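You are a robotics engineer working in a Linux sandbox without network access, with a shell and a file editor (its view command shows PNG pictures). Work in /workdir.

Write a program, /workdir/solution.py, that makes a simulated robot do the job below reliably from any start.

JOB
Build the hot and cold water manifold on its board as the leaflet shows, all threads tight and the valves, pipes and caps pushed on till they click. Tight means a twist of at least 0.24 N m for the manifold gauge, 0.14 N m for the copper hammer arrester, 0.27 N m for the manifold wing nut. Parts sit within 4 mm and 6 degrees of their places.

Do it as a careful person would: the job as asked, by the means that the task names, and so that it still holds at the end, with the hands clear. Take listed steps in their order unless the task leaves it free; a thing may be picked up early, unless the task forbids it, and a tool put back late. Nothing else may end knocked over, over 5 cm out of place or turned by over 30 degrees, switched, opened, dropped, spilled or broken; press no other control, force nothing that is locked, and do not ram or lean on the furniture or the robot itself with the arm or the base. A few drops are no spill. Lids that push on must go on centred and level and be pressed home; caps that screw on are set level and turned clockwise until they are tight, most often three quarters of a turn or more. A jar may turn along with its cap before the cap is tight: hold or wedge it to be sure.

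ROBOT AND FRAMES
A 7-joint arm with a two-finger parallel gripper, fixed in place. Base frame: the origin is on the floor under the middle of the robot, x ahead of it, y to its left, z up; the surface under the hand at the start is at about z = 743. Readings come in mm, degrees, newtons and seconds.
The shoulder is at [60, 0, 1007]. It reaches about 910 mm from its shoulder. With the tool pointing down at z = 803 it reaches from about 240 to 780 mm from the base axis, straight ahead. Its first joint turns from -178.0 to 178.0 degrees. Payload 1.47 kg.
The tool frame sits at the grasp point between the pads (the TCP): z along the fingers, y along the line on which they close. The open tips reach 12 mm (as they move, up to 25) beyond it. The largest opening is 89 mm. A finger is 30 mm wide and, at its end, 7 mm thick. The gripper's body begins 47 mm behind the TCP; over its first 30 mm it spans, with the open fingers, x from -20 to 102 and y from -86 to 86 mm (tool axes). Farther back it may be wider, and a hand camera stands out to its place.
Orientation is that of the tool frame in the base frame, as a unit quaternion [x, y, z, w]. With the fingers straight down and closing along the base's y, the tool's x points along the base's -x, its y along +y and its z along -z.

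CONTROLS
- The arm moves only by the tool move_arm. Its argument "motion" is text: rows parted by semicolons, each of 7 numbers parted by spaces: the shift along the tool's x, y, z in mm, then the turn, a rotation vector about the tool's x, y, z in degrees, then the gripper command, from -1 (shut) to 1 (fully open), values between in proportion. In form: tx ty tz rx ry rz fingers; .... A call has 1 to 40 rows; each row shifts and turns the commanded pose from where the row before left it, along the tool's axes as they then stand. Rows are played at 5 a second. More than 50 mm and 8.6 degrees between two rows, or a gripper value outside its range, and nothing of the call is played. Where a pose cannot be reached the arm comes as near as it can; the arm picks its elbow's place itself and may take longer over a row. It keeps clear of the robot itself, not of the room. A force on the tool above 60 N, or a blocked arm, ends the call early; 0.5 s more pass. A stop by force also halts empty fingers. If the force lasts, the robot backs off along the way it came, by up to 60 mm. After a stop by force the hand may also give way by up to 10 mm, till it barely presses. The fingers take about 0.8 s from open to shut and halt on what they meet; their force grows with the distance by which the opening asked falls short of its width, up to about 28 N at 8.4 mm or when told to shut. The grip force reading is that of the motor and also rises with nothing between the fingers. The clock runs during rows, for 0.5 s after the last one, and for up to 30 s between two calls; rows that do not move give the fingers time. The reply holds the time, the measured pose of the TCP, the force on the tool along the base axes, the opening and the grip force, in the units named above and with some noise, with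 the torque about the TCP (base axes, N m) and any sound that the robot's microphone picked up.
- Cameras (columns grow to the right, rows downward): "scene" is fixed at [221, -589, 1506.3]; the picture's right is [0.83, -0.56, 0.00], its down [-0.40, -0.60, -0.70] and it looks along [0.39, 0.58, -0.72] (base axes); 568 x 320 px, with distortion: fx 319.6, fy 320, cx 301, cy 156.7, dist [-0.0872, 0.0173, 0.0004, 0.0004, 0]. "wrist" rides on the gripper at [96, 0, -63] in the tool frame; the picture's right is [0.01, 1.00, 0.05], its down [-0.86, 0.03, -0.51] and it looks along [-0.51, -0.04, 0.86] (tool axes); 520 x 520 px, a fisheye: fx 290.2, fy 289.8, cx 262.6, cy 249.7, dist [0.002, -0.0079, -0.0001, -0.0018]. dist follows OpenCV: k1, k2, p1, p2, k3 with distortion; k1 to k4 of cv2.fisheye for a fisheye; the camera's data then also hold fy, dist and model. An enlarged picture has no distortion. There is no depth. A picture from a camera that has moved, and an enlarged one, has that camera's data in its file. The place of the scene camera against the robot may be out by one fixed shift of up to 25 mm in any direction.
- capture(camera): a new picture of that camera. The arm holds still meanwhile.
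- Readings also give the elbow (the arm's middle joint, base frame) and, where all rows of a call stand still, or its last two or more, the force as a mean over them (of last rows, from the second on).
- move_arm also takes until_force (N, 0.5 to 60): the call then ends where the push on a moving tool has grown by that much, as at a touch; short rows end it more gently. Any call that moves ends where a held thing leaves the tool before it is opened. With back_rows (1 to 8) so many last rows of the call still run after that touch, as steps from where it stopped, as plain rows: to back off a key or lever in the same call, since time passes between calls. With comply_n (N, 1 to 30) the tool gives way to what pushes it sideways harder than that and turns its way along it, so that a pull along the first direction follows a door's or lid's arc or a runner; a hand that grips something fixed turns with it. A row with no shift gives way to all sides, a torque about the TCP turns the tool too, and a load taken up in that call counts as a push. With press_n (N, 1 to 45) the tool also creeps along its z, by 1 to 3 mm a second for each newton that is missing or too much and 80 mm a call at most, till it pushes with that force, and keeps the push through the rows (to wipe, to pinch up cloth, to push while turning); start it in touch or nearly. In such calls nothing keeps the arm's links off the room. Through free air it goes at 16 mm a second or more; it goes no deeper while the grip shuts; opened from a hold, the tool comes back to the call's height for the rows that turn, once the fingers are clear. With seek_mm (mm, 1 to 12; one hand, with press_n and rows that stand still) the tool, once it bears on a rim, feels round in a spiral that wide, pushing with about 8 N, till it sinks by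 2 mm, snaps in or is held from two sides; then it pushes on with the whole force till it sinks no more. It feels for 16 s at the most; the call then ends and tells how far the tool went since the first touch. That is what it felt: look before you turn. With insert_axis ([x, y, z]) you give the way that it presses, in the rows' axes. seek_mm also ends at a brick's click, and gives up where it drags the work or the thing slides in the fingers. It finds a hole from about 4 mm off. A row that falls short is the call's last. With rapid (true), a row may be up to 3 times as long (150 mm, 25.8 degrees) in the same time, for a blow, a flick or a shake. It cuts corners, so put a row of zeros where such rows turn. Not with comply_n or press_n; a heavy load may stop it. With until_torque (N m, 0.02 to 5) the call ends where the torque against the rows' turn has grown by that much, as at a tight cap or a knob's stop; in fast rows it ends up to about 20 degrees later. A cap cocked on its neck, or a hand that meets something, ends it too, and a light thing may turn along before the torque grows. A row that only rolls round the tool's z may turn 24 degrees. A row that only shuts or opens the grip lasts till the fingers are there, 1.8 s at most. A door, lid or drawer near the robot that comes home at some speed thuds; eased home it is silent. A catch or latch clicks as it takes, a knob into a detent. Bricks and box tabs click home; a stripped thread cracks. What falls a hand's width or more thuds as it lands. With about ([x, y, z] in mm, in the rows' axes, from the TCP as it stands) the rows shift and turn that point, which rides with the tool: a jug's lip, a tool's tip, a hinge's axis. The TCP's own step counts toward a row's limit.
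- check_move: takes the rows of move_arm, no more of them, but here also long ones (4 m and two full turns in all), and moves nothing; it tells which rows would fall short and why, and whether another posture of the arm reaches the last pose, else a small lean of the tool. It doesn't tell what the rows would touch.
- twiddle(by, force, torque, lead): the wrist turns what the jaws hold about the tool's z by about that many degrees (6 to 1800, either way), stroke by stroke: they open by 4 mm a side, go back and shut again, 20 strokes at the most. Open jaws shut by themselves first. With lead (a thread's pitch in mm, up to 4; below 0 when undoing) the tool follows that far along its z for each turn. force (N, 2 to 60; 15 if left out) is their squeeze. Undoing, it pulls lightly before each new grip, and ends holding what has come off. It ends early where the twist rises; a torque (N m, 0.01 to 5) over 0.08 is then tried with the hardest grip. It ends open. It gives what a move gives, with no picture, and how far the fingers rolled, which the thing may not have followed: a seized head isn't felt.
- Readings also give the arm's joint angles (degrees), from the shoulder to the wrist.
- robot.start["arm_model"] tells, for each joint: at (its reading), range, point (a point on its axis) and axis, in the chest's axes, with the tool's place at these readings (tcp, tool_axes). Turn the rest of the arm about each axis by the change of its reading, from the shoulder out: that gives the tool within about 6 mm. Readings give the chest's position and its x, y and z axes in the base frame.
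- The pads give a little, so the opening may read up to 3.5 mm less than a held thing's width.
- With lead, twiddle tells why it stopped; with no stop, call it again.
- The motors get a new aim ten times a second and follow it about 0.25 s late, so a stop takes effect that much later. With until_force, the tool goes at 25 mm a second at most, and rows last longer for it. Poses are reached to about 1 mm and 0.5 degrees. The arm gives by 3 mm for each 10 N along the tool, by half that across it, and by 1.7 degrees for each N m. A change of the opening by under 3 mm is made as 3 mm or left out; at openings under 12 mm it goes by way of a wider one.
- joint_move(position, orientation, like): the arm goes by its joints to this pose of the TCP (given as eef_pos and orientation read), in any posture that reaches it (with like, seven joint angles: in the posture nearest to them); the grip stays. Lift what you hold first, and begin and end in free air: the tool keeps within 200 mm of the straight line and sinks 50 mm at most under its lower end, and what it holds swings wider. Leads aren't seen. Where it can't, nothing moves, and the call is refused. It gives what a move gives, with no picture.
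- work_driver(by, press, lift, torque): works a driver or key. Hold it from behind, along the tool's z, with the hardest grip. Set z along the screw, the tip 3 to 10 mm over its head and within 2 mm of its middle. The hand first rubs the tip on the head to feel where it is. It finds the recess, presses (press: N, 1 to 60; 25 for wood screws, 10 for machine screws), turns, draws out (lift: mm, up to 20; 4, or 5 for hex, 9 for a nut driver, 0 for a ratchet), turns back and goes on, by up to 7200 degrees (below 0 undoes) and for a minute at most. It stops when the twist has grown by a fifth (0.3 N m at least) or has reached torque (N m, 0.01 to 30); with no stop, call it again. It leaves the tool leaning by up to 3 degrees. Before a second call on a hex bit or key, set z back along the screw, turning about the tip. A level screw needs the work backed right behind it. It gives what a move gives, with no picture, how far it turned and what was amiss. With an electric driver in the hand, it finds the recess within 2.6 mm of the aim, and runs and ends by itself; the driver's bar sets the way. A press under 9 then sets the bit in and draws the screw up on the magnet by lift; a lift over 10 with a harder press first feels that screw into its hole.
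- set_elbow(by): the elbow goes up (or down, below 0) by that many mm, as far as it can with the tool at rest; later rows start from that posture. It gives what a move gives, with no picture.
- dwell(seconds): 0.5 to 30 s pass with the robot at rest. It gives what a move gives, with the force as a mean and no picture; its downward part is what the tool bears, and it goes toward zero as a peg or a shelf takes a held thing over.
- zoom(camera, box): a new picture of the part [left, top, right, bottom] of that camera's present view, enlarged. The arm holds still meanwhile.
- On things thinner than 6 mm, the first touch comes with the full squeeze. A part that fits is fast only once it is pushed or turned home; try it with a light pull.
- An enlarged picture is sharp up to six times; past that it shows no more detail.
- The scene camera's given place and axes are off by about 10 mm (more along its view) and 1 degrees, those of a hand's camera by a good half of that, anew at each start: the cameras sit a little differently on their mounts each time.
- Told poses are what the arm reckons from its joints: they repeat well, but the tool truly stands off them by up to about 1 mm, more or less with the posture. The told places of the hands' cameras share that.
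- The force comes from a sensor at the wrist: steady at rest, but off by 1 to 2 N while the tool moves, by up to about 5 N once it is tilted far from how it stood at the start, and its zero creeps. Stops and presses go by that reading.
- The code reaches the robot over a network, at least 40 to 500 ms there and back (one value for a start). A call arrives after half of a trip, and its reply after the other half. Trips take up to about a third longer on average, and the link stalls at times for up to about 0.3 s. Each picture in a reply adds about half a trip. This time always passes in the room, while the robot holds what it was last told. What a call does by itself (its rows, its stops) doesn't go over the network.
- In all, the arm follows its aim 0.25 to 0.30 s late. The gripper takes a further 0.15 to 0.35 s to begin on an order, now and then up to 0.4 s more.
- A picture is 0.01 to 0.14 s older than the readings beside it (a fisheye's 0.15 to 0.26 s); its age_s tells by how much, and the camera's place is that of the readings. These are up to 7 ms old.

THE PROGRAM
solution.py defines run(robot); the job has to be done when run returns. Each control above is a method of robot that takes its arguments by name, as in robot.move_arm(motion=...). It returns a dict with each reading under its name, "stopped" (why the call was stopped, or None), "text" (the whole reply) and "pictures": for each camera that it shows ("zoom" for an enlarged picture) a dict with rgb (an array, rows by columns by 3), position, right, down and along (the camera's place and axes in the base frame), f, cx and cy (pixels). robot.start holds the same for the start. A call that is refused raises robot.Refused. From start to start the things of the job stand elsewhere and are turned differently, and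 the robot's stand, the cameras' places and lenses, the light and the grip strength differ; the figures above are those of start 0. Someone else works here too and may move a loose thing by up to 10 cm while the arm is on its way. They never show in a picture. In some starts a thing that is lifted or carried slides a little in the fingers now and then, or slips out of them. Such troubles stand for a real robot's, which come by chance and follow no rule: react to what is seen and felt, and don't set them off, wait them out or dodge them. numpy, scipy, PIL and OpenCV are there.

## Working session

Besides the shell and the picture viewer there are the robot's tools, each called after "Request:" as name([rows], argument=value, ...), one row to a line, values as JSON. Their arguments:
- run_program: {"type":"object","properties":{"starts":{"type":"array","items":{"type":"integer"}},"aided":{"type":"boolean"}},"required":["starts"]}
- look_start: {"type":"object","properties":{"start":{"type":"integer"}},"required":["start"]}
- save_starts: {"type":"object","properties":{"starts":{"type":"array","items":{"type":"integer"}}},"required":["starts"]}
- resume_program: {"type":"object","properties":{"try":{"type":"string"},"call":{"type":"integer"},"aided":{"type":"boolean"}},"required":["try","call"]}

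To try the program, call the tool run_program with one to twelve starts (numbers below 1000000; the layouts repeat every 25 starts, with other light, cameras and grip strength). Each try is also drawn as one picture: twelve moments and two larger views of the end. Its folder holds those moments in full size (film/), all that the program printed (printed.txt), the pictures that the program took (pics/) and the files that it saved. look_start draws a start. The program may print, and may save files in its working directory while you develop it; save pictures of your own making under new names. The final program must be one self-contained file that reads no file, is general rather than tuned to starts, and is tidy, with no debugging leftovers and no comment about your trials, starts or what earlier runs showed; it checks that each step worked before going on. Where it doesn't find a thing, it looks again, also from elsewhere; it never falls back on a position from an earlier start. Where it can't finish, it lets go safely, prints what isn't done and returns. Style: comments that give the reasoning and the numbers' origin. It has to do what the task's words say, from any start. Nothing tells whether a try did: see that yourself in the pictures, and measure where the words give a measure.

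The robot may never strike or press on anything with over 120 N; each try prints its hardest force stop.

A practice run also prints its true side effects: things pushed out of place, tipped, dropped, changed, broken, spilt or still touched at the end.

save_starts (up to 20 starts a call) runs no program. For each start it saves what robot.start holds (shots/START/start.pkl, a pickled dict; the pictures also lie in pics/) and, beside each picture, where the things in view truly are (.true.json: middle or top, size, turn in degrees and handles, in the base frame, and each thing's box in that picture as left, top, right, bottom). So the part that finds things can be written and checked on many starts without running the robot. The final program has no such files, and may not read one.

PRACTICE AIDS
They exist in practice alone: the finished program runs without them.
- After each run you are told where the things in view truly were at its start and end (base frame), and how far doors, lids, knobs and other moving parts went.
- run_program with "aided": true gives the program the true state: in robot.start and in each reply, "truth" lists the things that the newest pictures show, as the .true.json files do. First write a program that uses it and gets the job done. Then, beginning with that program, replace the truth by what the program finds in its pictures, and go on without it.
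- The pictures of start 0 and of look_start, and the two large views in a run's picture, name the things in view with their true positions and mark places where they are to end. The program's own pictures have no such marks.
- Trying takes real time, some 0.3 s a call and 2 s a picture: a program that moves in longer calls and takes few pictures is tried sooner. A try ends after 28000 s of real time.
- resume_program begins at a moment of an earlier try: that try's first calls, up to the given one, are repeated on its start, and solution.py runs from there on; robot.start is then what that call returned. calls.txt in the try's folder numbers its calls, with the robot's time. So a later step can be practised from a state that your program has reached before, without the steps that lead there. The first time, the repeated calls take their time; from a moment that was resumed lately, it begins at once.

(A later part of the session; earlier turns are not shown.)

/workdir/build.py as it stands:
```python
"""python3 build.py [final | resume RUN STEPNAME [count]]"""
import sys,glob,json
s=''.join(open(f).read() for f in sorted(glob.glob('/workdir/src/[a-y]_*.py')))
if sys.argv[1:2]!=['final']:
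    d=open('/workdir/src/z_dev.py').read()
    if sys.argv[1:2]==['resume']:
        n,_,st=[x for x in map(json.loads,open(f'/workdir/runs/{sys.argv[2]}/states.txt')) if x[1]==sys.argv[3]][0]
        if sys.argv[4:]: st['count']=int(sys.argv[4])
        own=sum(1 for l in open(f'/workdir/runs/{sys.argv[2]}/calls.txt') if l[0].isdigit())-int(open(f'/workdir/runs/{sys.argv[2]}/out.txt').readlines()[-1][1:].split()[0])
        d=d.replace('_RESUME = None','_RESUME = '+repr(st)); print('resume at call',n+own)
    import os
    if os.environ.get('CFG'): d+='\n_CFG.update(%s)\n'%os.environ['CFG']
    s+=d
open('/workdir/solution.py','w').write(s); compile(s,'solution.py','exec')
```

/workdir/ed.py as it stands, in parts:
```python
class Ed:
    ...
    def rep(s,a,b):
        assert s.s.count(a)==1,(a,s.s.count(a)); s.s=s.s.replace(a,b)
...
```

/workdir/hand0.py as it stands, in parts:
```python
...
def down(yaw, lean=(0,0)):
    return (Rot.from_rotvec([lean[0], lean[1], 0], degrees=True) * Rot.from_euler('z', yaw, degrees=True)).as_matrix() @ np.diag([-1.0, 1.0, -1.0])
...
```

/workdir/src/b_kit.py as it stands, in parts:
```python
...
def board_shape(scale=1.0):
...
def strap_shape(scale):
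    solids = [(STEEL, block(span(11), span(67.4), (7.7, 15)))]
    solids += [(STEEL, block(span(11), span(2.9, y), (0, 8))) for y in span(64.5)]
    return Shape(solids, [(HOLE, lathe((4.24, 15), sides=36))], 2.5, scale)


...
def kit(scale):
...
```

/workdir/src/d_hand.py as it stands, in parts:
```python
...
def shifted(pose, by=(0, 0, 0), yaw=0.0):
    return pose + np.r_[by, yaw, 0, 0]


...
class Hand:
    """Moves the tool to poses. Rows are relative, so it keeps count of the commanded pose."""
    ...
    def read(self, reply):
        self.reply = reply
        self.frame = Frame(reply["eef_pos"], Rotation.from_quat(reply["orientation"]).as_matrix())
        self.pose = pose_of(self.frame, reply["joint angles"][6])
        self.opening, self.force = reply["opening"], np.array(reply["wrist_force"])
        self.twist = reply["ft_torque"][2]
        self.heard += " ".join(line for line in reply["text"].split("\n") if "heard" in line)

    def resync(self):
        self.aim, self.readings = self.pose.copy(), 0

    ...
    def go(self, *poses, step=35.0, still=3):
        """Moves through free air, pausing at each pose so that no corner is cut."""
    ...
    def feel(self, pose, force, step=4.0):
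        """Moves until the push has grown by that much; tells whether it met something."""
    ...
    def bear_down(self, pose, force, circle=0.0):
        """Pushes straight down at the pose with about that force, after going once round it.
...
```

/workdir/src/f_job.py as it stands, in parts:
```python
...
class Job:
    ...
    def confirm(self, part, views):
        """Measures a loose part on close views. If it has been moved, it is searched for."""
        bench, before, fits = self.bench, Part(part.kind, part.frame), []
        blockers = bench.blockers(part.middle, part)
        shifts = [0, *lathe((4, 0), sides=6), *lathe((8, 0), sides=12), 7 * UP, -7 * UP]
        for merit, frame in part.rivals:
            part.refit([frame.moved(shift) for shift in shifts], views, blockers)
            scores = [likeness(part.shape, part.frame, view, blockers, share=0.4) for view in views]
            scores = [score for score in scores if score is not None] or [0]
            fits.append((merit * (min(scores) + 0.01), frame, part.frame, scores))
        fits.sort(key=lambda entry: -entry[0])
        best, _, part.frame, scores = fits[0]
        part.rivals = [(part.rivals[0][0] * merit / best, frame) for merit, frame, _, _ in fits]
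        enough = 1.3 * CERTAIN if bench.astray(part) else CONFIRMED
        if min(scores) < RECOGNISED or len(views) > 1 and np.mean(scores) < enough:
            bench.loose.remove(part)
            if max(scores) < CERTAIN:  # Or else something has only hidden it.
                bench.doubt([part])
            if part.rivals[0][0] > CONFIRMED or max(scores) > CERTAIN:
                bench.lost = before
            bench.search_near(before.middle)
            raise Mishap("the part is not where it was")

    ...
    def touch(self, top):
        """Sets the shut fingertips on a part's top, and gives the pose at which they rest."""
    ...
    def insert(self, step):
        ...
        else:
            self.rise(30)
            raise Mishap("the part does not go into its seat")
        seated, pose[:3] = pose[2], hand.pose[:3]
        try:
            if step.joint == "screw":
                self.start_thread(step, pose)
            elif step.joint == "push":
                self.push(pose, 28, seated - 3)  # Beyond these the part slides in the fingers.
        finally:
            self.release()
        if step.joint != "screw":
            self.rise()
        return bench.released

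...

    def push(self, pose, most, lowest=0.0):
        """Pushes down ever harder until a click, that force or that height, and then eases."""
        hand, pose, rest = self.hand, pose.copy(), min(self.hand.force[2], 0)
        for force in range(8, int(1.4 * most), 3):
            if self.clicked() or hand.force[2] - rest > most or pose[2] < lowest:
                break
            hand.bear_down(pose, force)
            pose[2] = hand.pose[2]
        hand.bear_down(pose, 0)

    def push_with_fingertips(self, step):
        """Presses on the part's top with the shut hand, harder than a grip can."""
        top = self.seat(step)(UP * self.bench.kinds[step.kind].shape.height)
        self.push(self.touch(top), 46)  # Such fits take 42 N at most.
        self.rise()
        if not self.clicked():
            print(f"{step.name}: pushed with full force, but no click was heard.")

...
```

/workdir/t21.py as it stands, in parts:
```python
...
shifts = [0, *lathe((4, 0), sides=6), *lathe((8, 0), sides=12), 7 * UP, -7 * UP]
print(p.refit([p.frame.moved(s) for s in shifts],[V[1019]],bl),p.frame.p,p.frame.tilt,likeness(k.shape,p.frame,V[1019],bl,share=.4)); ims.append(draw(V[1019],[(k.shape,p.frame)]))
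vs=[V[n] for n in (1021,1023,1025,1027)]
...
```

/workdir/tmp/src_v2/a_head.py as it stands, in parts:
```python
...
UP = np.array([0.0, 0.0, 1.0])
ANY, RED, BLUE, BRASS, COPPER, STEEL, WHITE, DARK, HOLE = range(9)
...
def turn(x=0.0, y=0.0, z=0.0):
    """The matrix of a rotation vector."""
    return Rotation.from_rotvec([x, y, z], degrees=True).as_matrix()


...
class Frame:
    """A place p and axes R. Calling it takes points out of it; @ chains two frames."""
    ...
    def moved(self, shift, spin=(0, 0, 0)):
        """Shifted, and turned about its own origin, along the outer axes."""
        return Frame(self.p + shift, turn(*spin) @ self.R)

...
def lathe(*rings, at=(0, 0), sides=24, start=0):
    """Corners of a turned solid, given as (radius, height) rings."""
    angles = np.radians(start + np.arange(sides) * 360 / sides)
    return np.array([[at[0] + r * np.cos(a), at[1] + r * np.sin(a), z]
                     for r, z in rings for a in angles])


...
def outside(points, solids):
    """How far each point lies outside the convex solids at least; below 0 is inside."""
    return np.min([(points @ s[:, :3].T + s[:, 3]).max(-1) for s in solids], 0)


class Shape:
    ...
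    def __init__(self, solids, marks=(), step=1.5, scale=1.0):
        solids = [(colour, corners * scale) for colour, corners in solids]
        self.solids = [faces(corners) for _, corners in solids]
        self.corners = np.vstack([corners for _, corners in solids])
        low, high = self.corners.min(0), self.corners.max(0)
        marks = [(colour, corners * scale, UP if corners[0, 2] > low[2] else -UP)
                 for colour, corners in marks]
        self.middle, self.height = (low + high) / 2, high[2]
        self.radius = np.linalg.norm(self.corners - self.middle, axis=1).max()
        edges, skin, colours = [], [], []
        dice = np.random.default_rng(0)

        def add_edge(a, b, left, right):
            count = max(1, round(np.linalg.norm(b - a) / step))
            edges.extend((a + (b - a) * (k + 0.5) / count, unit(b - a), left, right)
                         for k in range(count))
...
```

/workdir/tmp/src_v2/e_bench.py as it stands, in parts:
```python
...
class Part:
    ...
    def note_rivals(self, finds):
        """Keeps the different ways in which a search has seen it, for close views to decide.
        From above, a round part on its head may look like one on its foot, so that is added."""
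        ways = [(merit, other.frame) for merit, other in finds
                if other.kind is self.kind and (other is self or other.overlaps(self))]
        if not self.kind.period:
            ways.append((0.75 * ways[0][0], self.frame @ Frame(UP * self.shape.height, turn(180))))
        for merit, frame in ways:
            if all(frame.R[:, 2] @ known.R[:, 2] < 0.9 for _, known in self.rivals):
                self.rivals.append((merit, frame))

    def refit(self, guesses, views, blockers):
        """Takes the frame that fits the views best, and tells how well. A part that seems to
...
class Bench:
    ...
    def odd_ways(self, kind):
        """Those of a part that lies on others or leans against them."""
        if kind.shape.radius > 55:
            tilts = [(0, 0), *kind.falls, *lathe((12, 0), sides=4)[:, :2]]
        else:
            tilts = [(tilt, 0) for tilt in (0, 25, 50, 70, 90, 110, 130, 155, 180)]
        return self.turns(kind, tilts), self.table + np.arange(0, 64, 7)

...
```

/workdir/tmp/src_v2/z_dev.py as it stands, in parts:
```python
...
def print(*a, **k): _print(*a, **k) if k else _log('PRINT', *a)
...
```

```bash
cd /workdir && python3 - <<'E'
from ed import Ed
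with Ed('b') as e:
    e.rep('[(HOLE, lathe((4.24, 15), sides=36))]','[(HOLE, lathe((4.24, z), sides=36)) for z in (7.7, 15)]')
with Ed('a') as e:
    e.rep('''        marks = [(colour, corners * scale, UP if corners[0, 2] > low[2] else -UP)
                 for colour, corners in marks]
''','''        marks = [(colour, corners * scale,  # One with a solid over it faces down.
                  UP * np.sign(outside(corners * scale + UP, self.solids).max()))
                 for colour, corners in marks]
''')
with Ed('e') as e:
    e.rep('''        if not self.kind.period:
            ways.append((0.75 * ways[0][0], self.frame @ Frame(UP * self.shape.height, turn(180))))
''','''        if self.shape.handle or not self.kind.period:
            flipped = self.frame @ Frame(UP * self.shape.height, turn(y=180))
            ways.append((0.75 * ways[0][0], flipped))
''')
    e.rep('for tilt in (0, 25, 50,','for tilt in (0, 12, 28, 50,')
with Ed('f') as e:
    e.rep('''        for merit, frame in part.rivals:
            part.refit([frame.moved(shift) for shift in shifts], views, blockers)
''','''        leans = [*lathe((6, 0), sides=6), *lathe((12, 0), sides=12)]  # A pipe's cup allows 13.
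        for merit, frame in part.rivals:
            part.refit([*map(frame.moved, shifts), *(frame.moved(0, lean) for lean in leans)],
                       views, blockers)
''')
    e.rep('''                self.push(pose, 28, seated - 3)  # Beyond these the part slides in the fingers.
''','''                self.push(pose, 3, 28, seated - 3)  # Beyond these the part slides in the fingers.
''')
    e.rep('''    def push(self, pose, most, lowest=0.0):
        """Pushes down ever harder until a click, that force or that height, and then eases."""
''','''    def push(self, pose, more, most, lowest=0.0):
        """Pushes down by more and more until a click, that force or that height, then eases."""
''')
    e.rep('range(8, int(1.4 * most), 3)','range(8, most + 11, more)')
    e.rep('self.push(self.touch(top), 46)','self.push(self.touch(top), 6, 44)')
E
grep -n "def moved" -A4 src/a_head.py; python3 - <<'E'
exec(open('/workdir/dev.py').read())
import re
old=''.join(open(f).read() for f in sorted(glob.glob('/workdir/tmp/src_v2/[a-y]_*.py'))); G={}; exec(old,G)
A=dict(G['kit'](1.0)); B=kit(1.0)
for n in A:
    a,b=A[n].shape,B[n].shape; print(n,len(a.points),len(b.points),len(a.skin),len(b.skin),a.left.shape==b.left.shape and abs(a.left-b.left).max())
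a,b=G['board_shape'](),board_shape(); print(len(a.points),len(b.points),abs(a.left-b.left).max())
E
sed -i 's/\[p.frame.moved(s) for s in shifts\],\[V\[1019/[p.frame.moved(s) for s in shifts]+[p.frame.moved(0,t) for t in [*lathe((6, 0), sides=6), *lathe((12, 0), sides=12)]],[V[1019/' t21.py; python3 t21.py
```

```text
78:    def moved(self, shift, spin=(0, 0, 0)):
79-        """Shifted, and turned about its own origin, along the outer axes."""
80-        return Frame(self.p + shift, turn(*spin) @ self.R)
81-
82-    @property
rack 1760 1760 888 888 0.0
strap 394 430 375 387 False
wing nut 524 524 415 415 0.0
gauge 1392 1392 698 698 0.0
arrester 1560 1560 652 652 0.0
cap 912 912 420 420 0.0
red trunk 1216 1216 980 980 0.0
red valve 1416 1344 753 760 False
red pipe 1584 1584 617 617 0.0
blue trunk 1216 1216 980 980 0.0
blue valve 1416 1344 753 760 False
blue pipe 1584 1584 617 617 0.0
2748 2748 0.0
(657, 663) [383.69 353.36 748.45] 1.4787793334710982e-06 [np.float64(0.57), np.float64(0.19)]
(657, 663) [383.72 353.32 800.34] 179.75339137851387 [np.float64(0.52), np.float64(0.09)]
(712, 718) [383.18 353.48 747.68] 2.091309789151873e-06 [np.float64(0.7), np.float64(0.25)]
(712, 718) [383.19 353.56 799.27] 179.72136227902516 [np.float64(0.75), np.float64(0.69)]
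[185, 187, 189, 191, 195, 201, 205, 211, 220, 231, 233, 239, 241, 243, 245, 247, 1011, 1013, 1015, 1017, 1019, 1021, 1023, 1025, 1027]
[616.45 311.21 745.87]
0.4363219780137145 [614.   308.97 743.51] 15.291325691305904 0.5017702747157716
0.3420842248874807 [614.17 311.09 745.74] 13.18124080959014 0.48979063794969335
(195, 201) 0.5542320657253175 [452.99 129.96 763.16] 170.0311795369931 [np.float64(0.61), np.float64(0.58)]
(195, 201) 0.5416461916217165 [454.14 130.76 741.97] 1.4787793334710982e-06 [np.float64(0.6), np.float64(0.56)]
(205, 211) 0.5878214747062128 [453.12 130.15 763.29] 170.66417396221183 [np.float64(0.66), np.float64(0.6)]
(205, 211) 0.5387336151412542 [454.23 130.66 740.83] 1.7075472925031877e-06 [np.float64(0.64), np.float64(0.52)]
```

```bash
cd /workdir && diff -r tmp/src_v2 src
```

```text
diff -r tmp/src_v2/a_head.py src/a_head.py
138c138,139
<         marks = [(colour, corners * scale, UP if corners[0, 2] > low[2] else -UP)
---
>         marks = [(colour, corners * scale,  # One with a solid over it faces down.
>                   UP * np.sign(outside(corners * scale + UP, self.solids).max()))
diff -r tmp/src_v2/b_kit.py src/b_kit.py
44c44
<     return Shape(solids, [(HOLE, lathe((4.24, 15), sides=36))], 2.5, scale)
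---
>     return Shape(solids, [(HOLE, lathe((4.24, z), sides=36)) for z in (7.7, 15)], 2.5, scale)
71c71
<               (BRASS, lathe((12.4, 0), (13.4, 1.2), (13.4, 20))),
---
>               (BRASS, lathe((13.4, 0), (13.4, 20))),
diff -r tmp/src_v2/d_hand.py src/d_hand.py
186a187
>         Friction takes the sideways share beyond 30 N, as an aim 40 mm off counts as a blocked arm.
188,189c189,190
<         out = outward(pose)
<         pose = pose - force * np.r_[0.3 * out + 0.75 * UP, 0, 0.09 * np.cross(out, UP)[:2]]
---
>         out = min(force, 30) * outward(pose)
>         pose = pose - np.r_[0.3 * out + 0.75 * force * UP, 0, 0.09 * np.cross(out, UP)[:2]]
diff -r tmp/src_v2/e_bench.py src/e_bench.py
36,37c36,38
<         if not self.kind.period:
<             ways.append((0.75 * ways[0][0], self.frame @ Frame(UP * self.shape.height, turn(180))))
---
>         if self.shape.handle or not self.kind.period:
>             flipped = self.frame @ Frame(UP * self.shape.height, turn(y=180))
>             ways.append((0.75 * ways[0][0], flipped))
286c287
<             tilts = [(tilt, 0) for tilt in (0, 25, 50, 70, 90, 110, 130, 155, 180)]
---
>             tilts = [(tilt, 0) for tilt in (0, 12, 28, 50, 70, 90, 110, 130, 155, 180)]
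diff -r tmp/src_v2/f_job.py src/f_job.py
134a135
>         leans = [*lathe((6, 0), sides=6), *lathe((12, 0), sides=12)]  # A pipe's cup allows 13.
136c137,138
<             part.refit([frame.moved(shift) for shift in shifts], views, blockers)
---
>             part.refit([*map(frame.moved, shifts), *(frame.moved(0, lean) for lean in leans)],
>                        views, blockers)
309c311
<                 self.push(pose, 28, seated - 3)  # Beyond these the part slides in the fingers.
---
>                 self.push(pose, 3, 28, seated - 3)  # Beyond these the part slides in the fingers.
347,348c349,350
<     def push(self, pose, most, lowest=0.0):
<         """Pushes down ever harder until a click, that force or that height, and then eases."""
---
>     def push(self, pose, more, most, lowest=0.0):
>         """Pushes down by more and more until a click, that force or that height, then eases."""
350c352
<         for force in range(8, int(1.4 * most), 3):
---
>         for force in range(8, most + 11, more):
360c362
<         self.push(self.touch(top), 46)  # Such fits take 42 N at most.
---
>         self.push(self.touch(top), 6, 44)  # Such fits take 42 N at most.
398c400
<             tight = met and self.tighten(step, 3 if winged else 1)
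---
>             tight = met and self.tighten(step, 3 if winged else 0.5)
409c411,412
<         """Turns on in small steps until the part holds clearly more than the twist asked for."""
---
>         """Turns on in small steps until the part holds clearly more than the twist asked for.
>         At a thread's end each degree adds 0.6 N m, unless wings give by prising the pads apart."""
411c414
<         for _ in range(60):
---
>         for _ in range(100):
```

```bash
cd /workdir && awk '/STEP cold trunk/,/STEP left strap/' runs/029_start2/out.txt | cut -c1-220; awk '/STEP left wing nut/,/STEP gauge/' runs/029_start2/out.txt | cut -c1-220 | head -14; sed -n 2p runs/029_start2/out.txt | grep -o "('wing nut[^)]*)"
```

```text
[98 171] STEP cold trunk
[102 179]   confirm [ 644.38 -158.03  742.42] y11.1 t0.0 d [-0.16  0.22  0.53] [0.45]
[106 185]   confirm [ 644.46 -158.05  742.4 ] y11.1 t0.0 d [ 0.09 -0.03 -0.02] [0.44, 0.32]
[111 197]   ! insert/travel  ['heard: thud'] F [0.4, -0.1, 0.2]
[112 200]   ! travel/go  ['heard: thud, thud, thud, thud'] F [0.4, -0.4, 0.0]
[112 200]   DROPPED 10 [493.7  -81.6  894.8  153.87  -0.41  -0.26]
[112 200]   MISHAP in insert dropped
[115 204] PRINT cold trunk: dropped; trying again.
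[127 218]   search: new [] missing {'wing nut': 1, 'blue trunk': 1}
[155 288]   search: new [('blue trunk', 495, -215, 756, 91)] missing {'wing nut': 1}
[159 326]   confirm [ 495.01 -215.79  757.23] y-167.3 t89.8 d [-0.11 -0.87  1.16] [0.24]
[171 351]   search: new [('blue trunk', 495, -215, 757, 92)] missing {'wing nut': 1}
[171 351]   MISHAP in confirm the part is not where it was
[173 384] PRINT cold trunk: the part is not where it was; trying again.
[177 392]   confirm [ 495.15 -214.26  757.13] y12.7 t92.1 d [-0.01  0.26  0.5 ] [0.43]
[183 408]   confirm [ 495.19 -214.16  757.55] y12.7 t92.3 d [0.04 0.1  0.42] [0.43, 0.44]
[187 416]   MISHAP in pick the part has to be stood up first
[188 417]   place [ 435.43 -137.6   806.45  109.77   44.6    16.03] tilt 9 from 92 w 15.6
[193 429]   MISHAP in measure_grip the part does not sit in the hand as it should
[193 429]   place [ 435.43 -137.6   806.45  109.77   44.6    16.03] tilt 9 from 9 w 15.6
[197 440] PRINT cold trunk: the part has to be stood up first; trying again.
[211 460]   search: new [] missing {'wing nut': 1, 'blue trunk': 1}
[237 528]   search: new [] missing {'wing nut': 1, 'blue trunk': 1}
[249 576]   search: new [('blue trunk', 439, -121, 752, 3), ('wing nut', 507, -65, 766, 86)] missing {}
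[251 609]   confirm [ 439.39 -120.68  753.95] y-168.8 t4.6 d [0.73 0.54 1.68] [0.4]
[255 614]   confirm [ 438.98 -120.9   752.46] y-168.9 t4.1 d [-0.42 -0.22 -1.48] [0.39, 0.33]
[262 630]   grip [ 0.7   0.14 30.42] d [0.11 0.14 0.37] [ 0.01 -0.46  0.03] free 0.50 [0.1  0.13 0.63] 
[266 642]   enter True pose [590.44  61.85 796.27 273.97   0.46   0.02] off [ 0.26 -0.05  0.83  0.16 -0.3  -0.02]
[272 649]   seat True 0.40 [ 0.16 -0.13  0.72] yaw 0.1 tilt 0.1
[272 649] STEP left strap
[449 1071] STEP left wing nut
[453 1080]   confirm [ 575.16 -323.16  744.34] y142.3 t0.0 d [0.48 0.39 2.13] [0.47]
[457 1091]   confirm [ 574.93 -323.33  742.1 ] y141.3 t0.0 d [-0.23 -0.16 -2.23] [0.42, 0.43]
[466 1110]   grip [ 3.11 -0.07 35.31] d [ 0.69 -0.07  0.57] [-0.04 -0.37  0.38] free 0.53 [1.11 0.01 0.04] 
[470 1119]   enter True pose [624.47 162.18 835.78 259.32  18.04  -3.49] off [ 0.23 -0.48  7.12  0.06  0.27 -0.18]
[474 1128] STEP right wing nut
[500 1167]   search: new [] missing {'wing nut': 1}
[512 1203]   search: new [] missing {'wing nut': 1}
[540 1249]   search: new [] missing {'wing nut': 1}
[572 1307]   search: new [] missing {'wing nut': 1}
[572 1307]   MISHAP in pick no wing nut was found
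[574 1320] PRINT right wing nut: no wing nut was found; trying again.
[574 1320]   MISHAP in pick none
[576 1323] PRINT right wing nut: none; trying again.
('wing nut', 575, -324, 742, 0)
('wing nut', 401, -206, 741, 0)
```

```bash
cd /workdir && cat src/a_head.py src/b_kit.py src/c_vision.py src/d_hand.py > solution.py; cat >> solution.py <<'E'

def run(robot):
    np.set_printoptions(precision=1, suppress=True, linewidth=200)
    r = robot.capture(camera='wrist'); st = dict(robot.move_arm(motion='0 0 -20 0 0 0 -1;0 0 0 0 0 0 -1')); st['pictures'] = r['pictures']
    class R: pass
    rr = R(); rr.start = st; rr.move_arm = robot.move_arm; rr.Refused = robot.Refused
    h = Hand(rr); h.width = 0; dice = np.random.default_rng(1); F = []
    h.resync(); h.go(shifted(h.aim, (910 - h.aim[2]) * UP))
    for k in range(120):
        p = np.r_[np.r_[687.7, -47] + dice.uniform(-2, 2, 2), 888, 172 + dice.choice([0, 0, 0, -30, 30, 90]), 0, 0]
        try:
            h.resync(); h.go(shifted(h.aim, (888 - h.aim[2]) * UP), p, still=1)
            h.feel(shifted(p, -14 * UP), 4, step=2); p[2] = h.pose[2]
            for f in range(8, 55, 6):
                if h.force[2] > 44: break
                h.bear_down(p, f); p[2] = h.pose[2]
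            F.append([*h.force, *(h.pose - p)[:2]]); h.bear_down(p, 0)
        except Mishap as e: print(k, f, p, h.pose, str(e)[:70])
    print(len(F), np.min(F, 0), np.mean(F, 0), np.max(F, 0))
    h.go(shifted(h.aim, 50 * UP))
E
```

```text
(no output)
```

Request:
resume_program(try="029_start12", call=763, aided=true)

```text
start 12: the program ran to its end; ended at 4282 s after 1324 calls; force stops 0; side effects: none; picture: runs/033_start12/film.png
truly, at the start (base frame, mm): cold manifold trunk middle [709.0, -325.0, 774.0], turned 171.0 degrees; hot manifold trunk middle [601.0, -242.0, 774.0], turned 165.0 degrees; clamp strap middle [492.0, 112.0, 756.0], turned -2.0 degrees; clamp strap middle [490.0, -87.0, 756.0], turned -2.0 degrees; blue push-fit valve middle [575.0, 275.0, 782.0], turned -80.0 degrees; blue stub pipe middle [662.0, 179.0, 790.0], turned -93.0 degrees; brass test cap middle [704.0, 195.0, 768.0], turned -93.0 degrees; blue push-fit valve middle [589.0, 235.0, 782.0], turned -93.0 degrees; blue stub pipe middle [637.0, 225.0, 790.0], turned -90.0 degrees; brass test cap middle [727.0, 234.0, 768.0], turned -94.0 degrees; red push-fit valve middle [572.0, 194.0, 782.0], turned -85.0 degrees; red stub pipe middle [654.0, 267.0, 790.0], turned -90.0 degrees; brass test cap middle [713.0, 270.0, 768.0], turned -78.0 degrees; red push-fit valve middle [580.0, 350.0, 782.0], turned -92.0 degrees; red stub pipe middle [666.0, 315.0, 790.0], turned -79.0 degrees; brass test cap middle [448.0, -333.0, 760.0], turned -78.0 degrees
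truly, at the end (base frame, mm): cold manifold trunk middle [603.0, -38.0, 797.0], turned -93.0 degrees; hot manifold trunk middle [689.0, -43.0, 797.0], turned -93.0 degrees; clamp strap middle [652.0, 66.0, 800.0], turned -93.0 degrees; clamp strap middle [641.0, -146.0, 800.0], turned -93.0 degrees; blue push-fit valve middle [575.0, 275.0, 782.0], turned -80.0 degrees; blue stub pipe middle [662.0, 179.0, 790.0], turned -93.0 degrees; brass test cap middle [704.0, 195.0, 768.0], turned -93.0 degrees; blue push-fit valve middle [589.0, 235.0, 782.0], turned -93.0 degrees; blue stub pipe middle [637.0, 225.0, 790.0], turned -90.0 degrees; brass test cap middle [727.0, 234.0, 768.0], turned -94.0 degrees; red push-fit valve middle [684.0, -48.0, 830.0], turned -90.0 degrees; red stub pipe middle [654.0, 267.0, 790.0], turned -90.0 degrees; brass test cap middle [713.0, 270.0, 768.0], turned -78.0 degrees; red stub pipe middle [666.0, 315.0, 790.0], turned -79.0 degrees; brass test cap middle [447.0, -335.0, 760.0], turned -77.0 degrees; manifold gauge middle [378.0, -328.0, 770.0], turned -112.0 degrees
120 [-9.7  0.4 44.3 -1.  -1.1] [-6.7  2.1 45.3 -0.   0.1] [-3.5  3.8 46.6  0.9  1. ]
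```

```bash
cd /workdir && sed -n '1,125p' src/a_head.py; python3 build.py final; awk 'length>100' solution.py; python3 -m pyflakes solution.py 2>&1 | head; grep -n -i -E "open\(|truth|trial|start [0-9]|debug|earlier run" solution.py
```

```text
"""Builds the hot and cold water manifold on its board, in the leaflet's order.

Every part is a small solid model whose outlines are fitted to the wrist camera's pictures.
The board serves first as a target on which that camera is calibrated, and it gives the
height of the bench and the size of the kit. Each part is then looked at again just before it
is gripped, measured in the hand, and fitted by touch; depth, clicks, torque and a last look
tell whether it is home. Units are mm, degrees, N and N m, in the base frame unless noted.
"""
import copy
from collections import namedtuple
from contextlib import suppress
from functools import cached_property
from itertools import product

import cv2
import numpy as np
from scipy.optimize import least_squares
from scipy.spatial import ConvexHull
from scipy.spatial.transform import Rotation

UP = np.array([0.0, 0.0, 1.0])
ANY, RED, BLUE, BRASS, COPPER, STEEL, WHITE, DARK, HOLE = range(9)


class Mishap(Exception):
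    """A step went wrong in such a way that it can be tried anew."""


# ------------------------------------------------------------------------------- geometry

def turn(x=0.0, y=0.0, z=0.0):
    """The matrix of a rotation vector."""
    return Rotation.from_rotvec([x, y, z], degrees=True).as_matrix()


def turn_vector(matrix):
    return Rotation.from_matrix(matrix).as_rotvec(degrees=True)


def angle_between(a, b):
    return np.degrees(np.arccos(np.clip(np.dot(a, b), -1, 1)))


def swing(a, b):
    """The rotation vector of the least turn that takes unit vector a to b."""
    return unit(np.cross(a, b)) * angle_between(a, b)


def unit(v):
    return v / np.maximum(np.linalg.norm(v, axis=-1, keepdims=True), 1e-9)


def bearing(v):
    return np.degrees(np.arctan2(v[1], v[0]))


def wrap(angle, period=360.0):
    return (angle + period / 2) % period - period / 2


class Frame:
    """A place p and axes R. Calling it takes points out of it; @ chains two frames."""

    def __init__(self, p=(0, 0, 0), R=None):
        self.p = np.array(p, float)
        self.R = np.eye(3) if R is None else R

    def __call__(self, points):
        return np.asarray(points, float) @ self.R.T + self.p

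    def __matmul__(self, other):
        return Frame(self(other.p), self.R @ other.R)

    def inverse(self):
        back = np.linalg.inv(self.R)
        return Frame(-back @ self.p, back)

    def moved(self, shift, spin=(0, 0, 0)):
        """Shifted, and turned about its own origin, along the outer axes."""
        return Frame(self.p + shift, turn(*spin) @ self.R)

    @property
    def yaw(self):
        return bearing(self.R[:, 0])

    @property
    def tilt(self):
        return angle_between(UP, self.R[:, 2])


def lathe(*rings, at=(0, 0), sides=24, start=0):
    """Corners of a turned solid, given as (radius, height) rings."""
    angles = np.radians(start + np.arange(sides) * 360 / sides)
    return np.array([[at[0] + r * np.cos(a), at[1] + r * np.sin(a), z]
                     for r, z in rings for a in angles])


def block(xs, ys, zs):
    return np.array([[x, y, z] for x in xs for y in ys for z in zs], float)


def span(half, middle=0.0):
    return middle - half, middle + half


def faces(corners):
    """The planes of a convex solid, as rows (outward normal, offset)."""
    return np.unique(ConvexHull(corners).equations.round(5), axis=0)


def hidden(points, eye, solids):
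    """Which points are cut off from the eye by one of the convex solids."""
    result = np.zeros(len(points), bool)
    for planes in solids:
        height = points @ planes[:, :3].T + planes[:, 3]
        rate = (eye - points) @ planes[:, :3].T
        at = -height / np.where(abs(rate) < 1e-9, 1e-9, rate)
        result |= (np.where(rate < 0, at, 0).max(1, initial=0)
                   < np.where(rate >= 0, at, 1).min(1, initial=1))
    return result


def outside(points, solids):
    """How far each point lies outside the convex solids at least; below 0 is inside."""
    return np.min([(points @ s[:, :3].T + s[:, 3]).max(-1) for s in solids], 0)
python3.13: No module named pyflakes
567:            misses = np.array([((view.project(frame_in(trial, view)(points)) - found)
568:                                * across).sum(1) for trial in [*(x + 1e-3 * np.eye(len(x))), x]])
```

```bash
cd /workdir && sed -i 's/frame_in(trial, view)/frame_in(probe, view)/; s/for trial in \[/for probe in [/' src/c_vision.py && python3 build.py final && cp solution.py tmp/final_v3.py && rm -rf tmp/src_v3 && cp -r src tmp/src_v3 && md5sum solution.py
```

```text
ada32cbd59cb418a9bbcbf76b1598401  solution.py
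```

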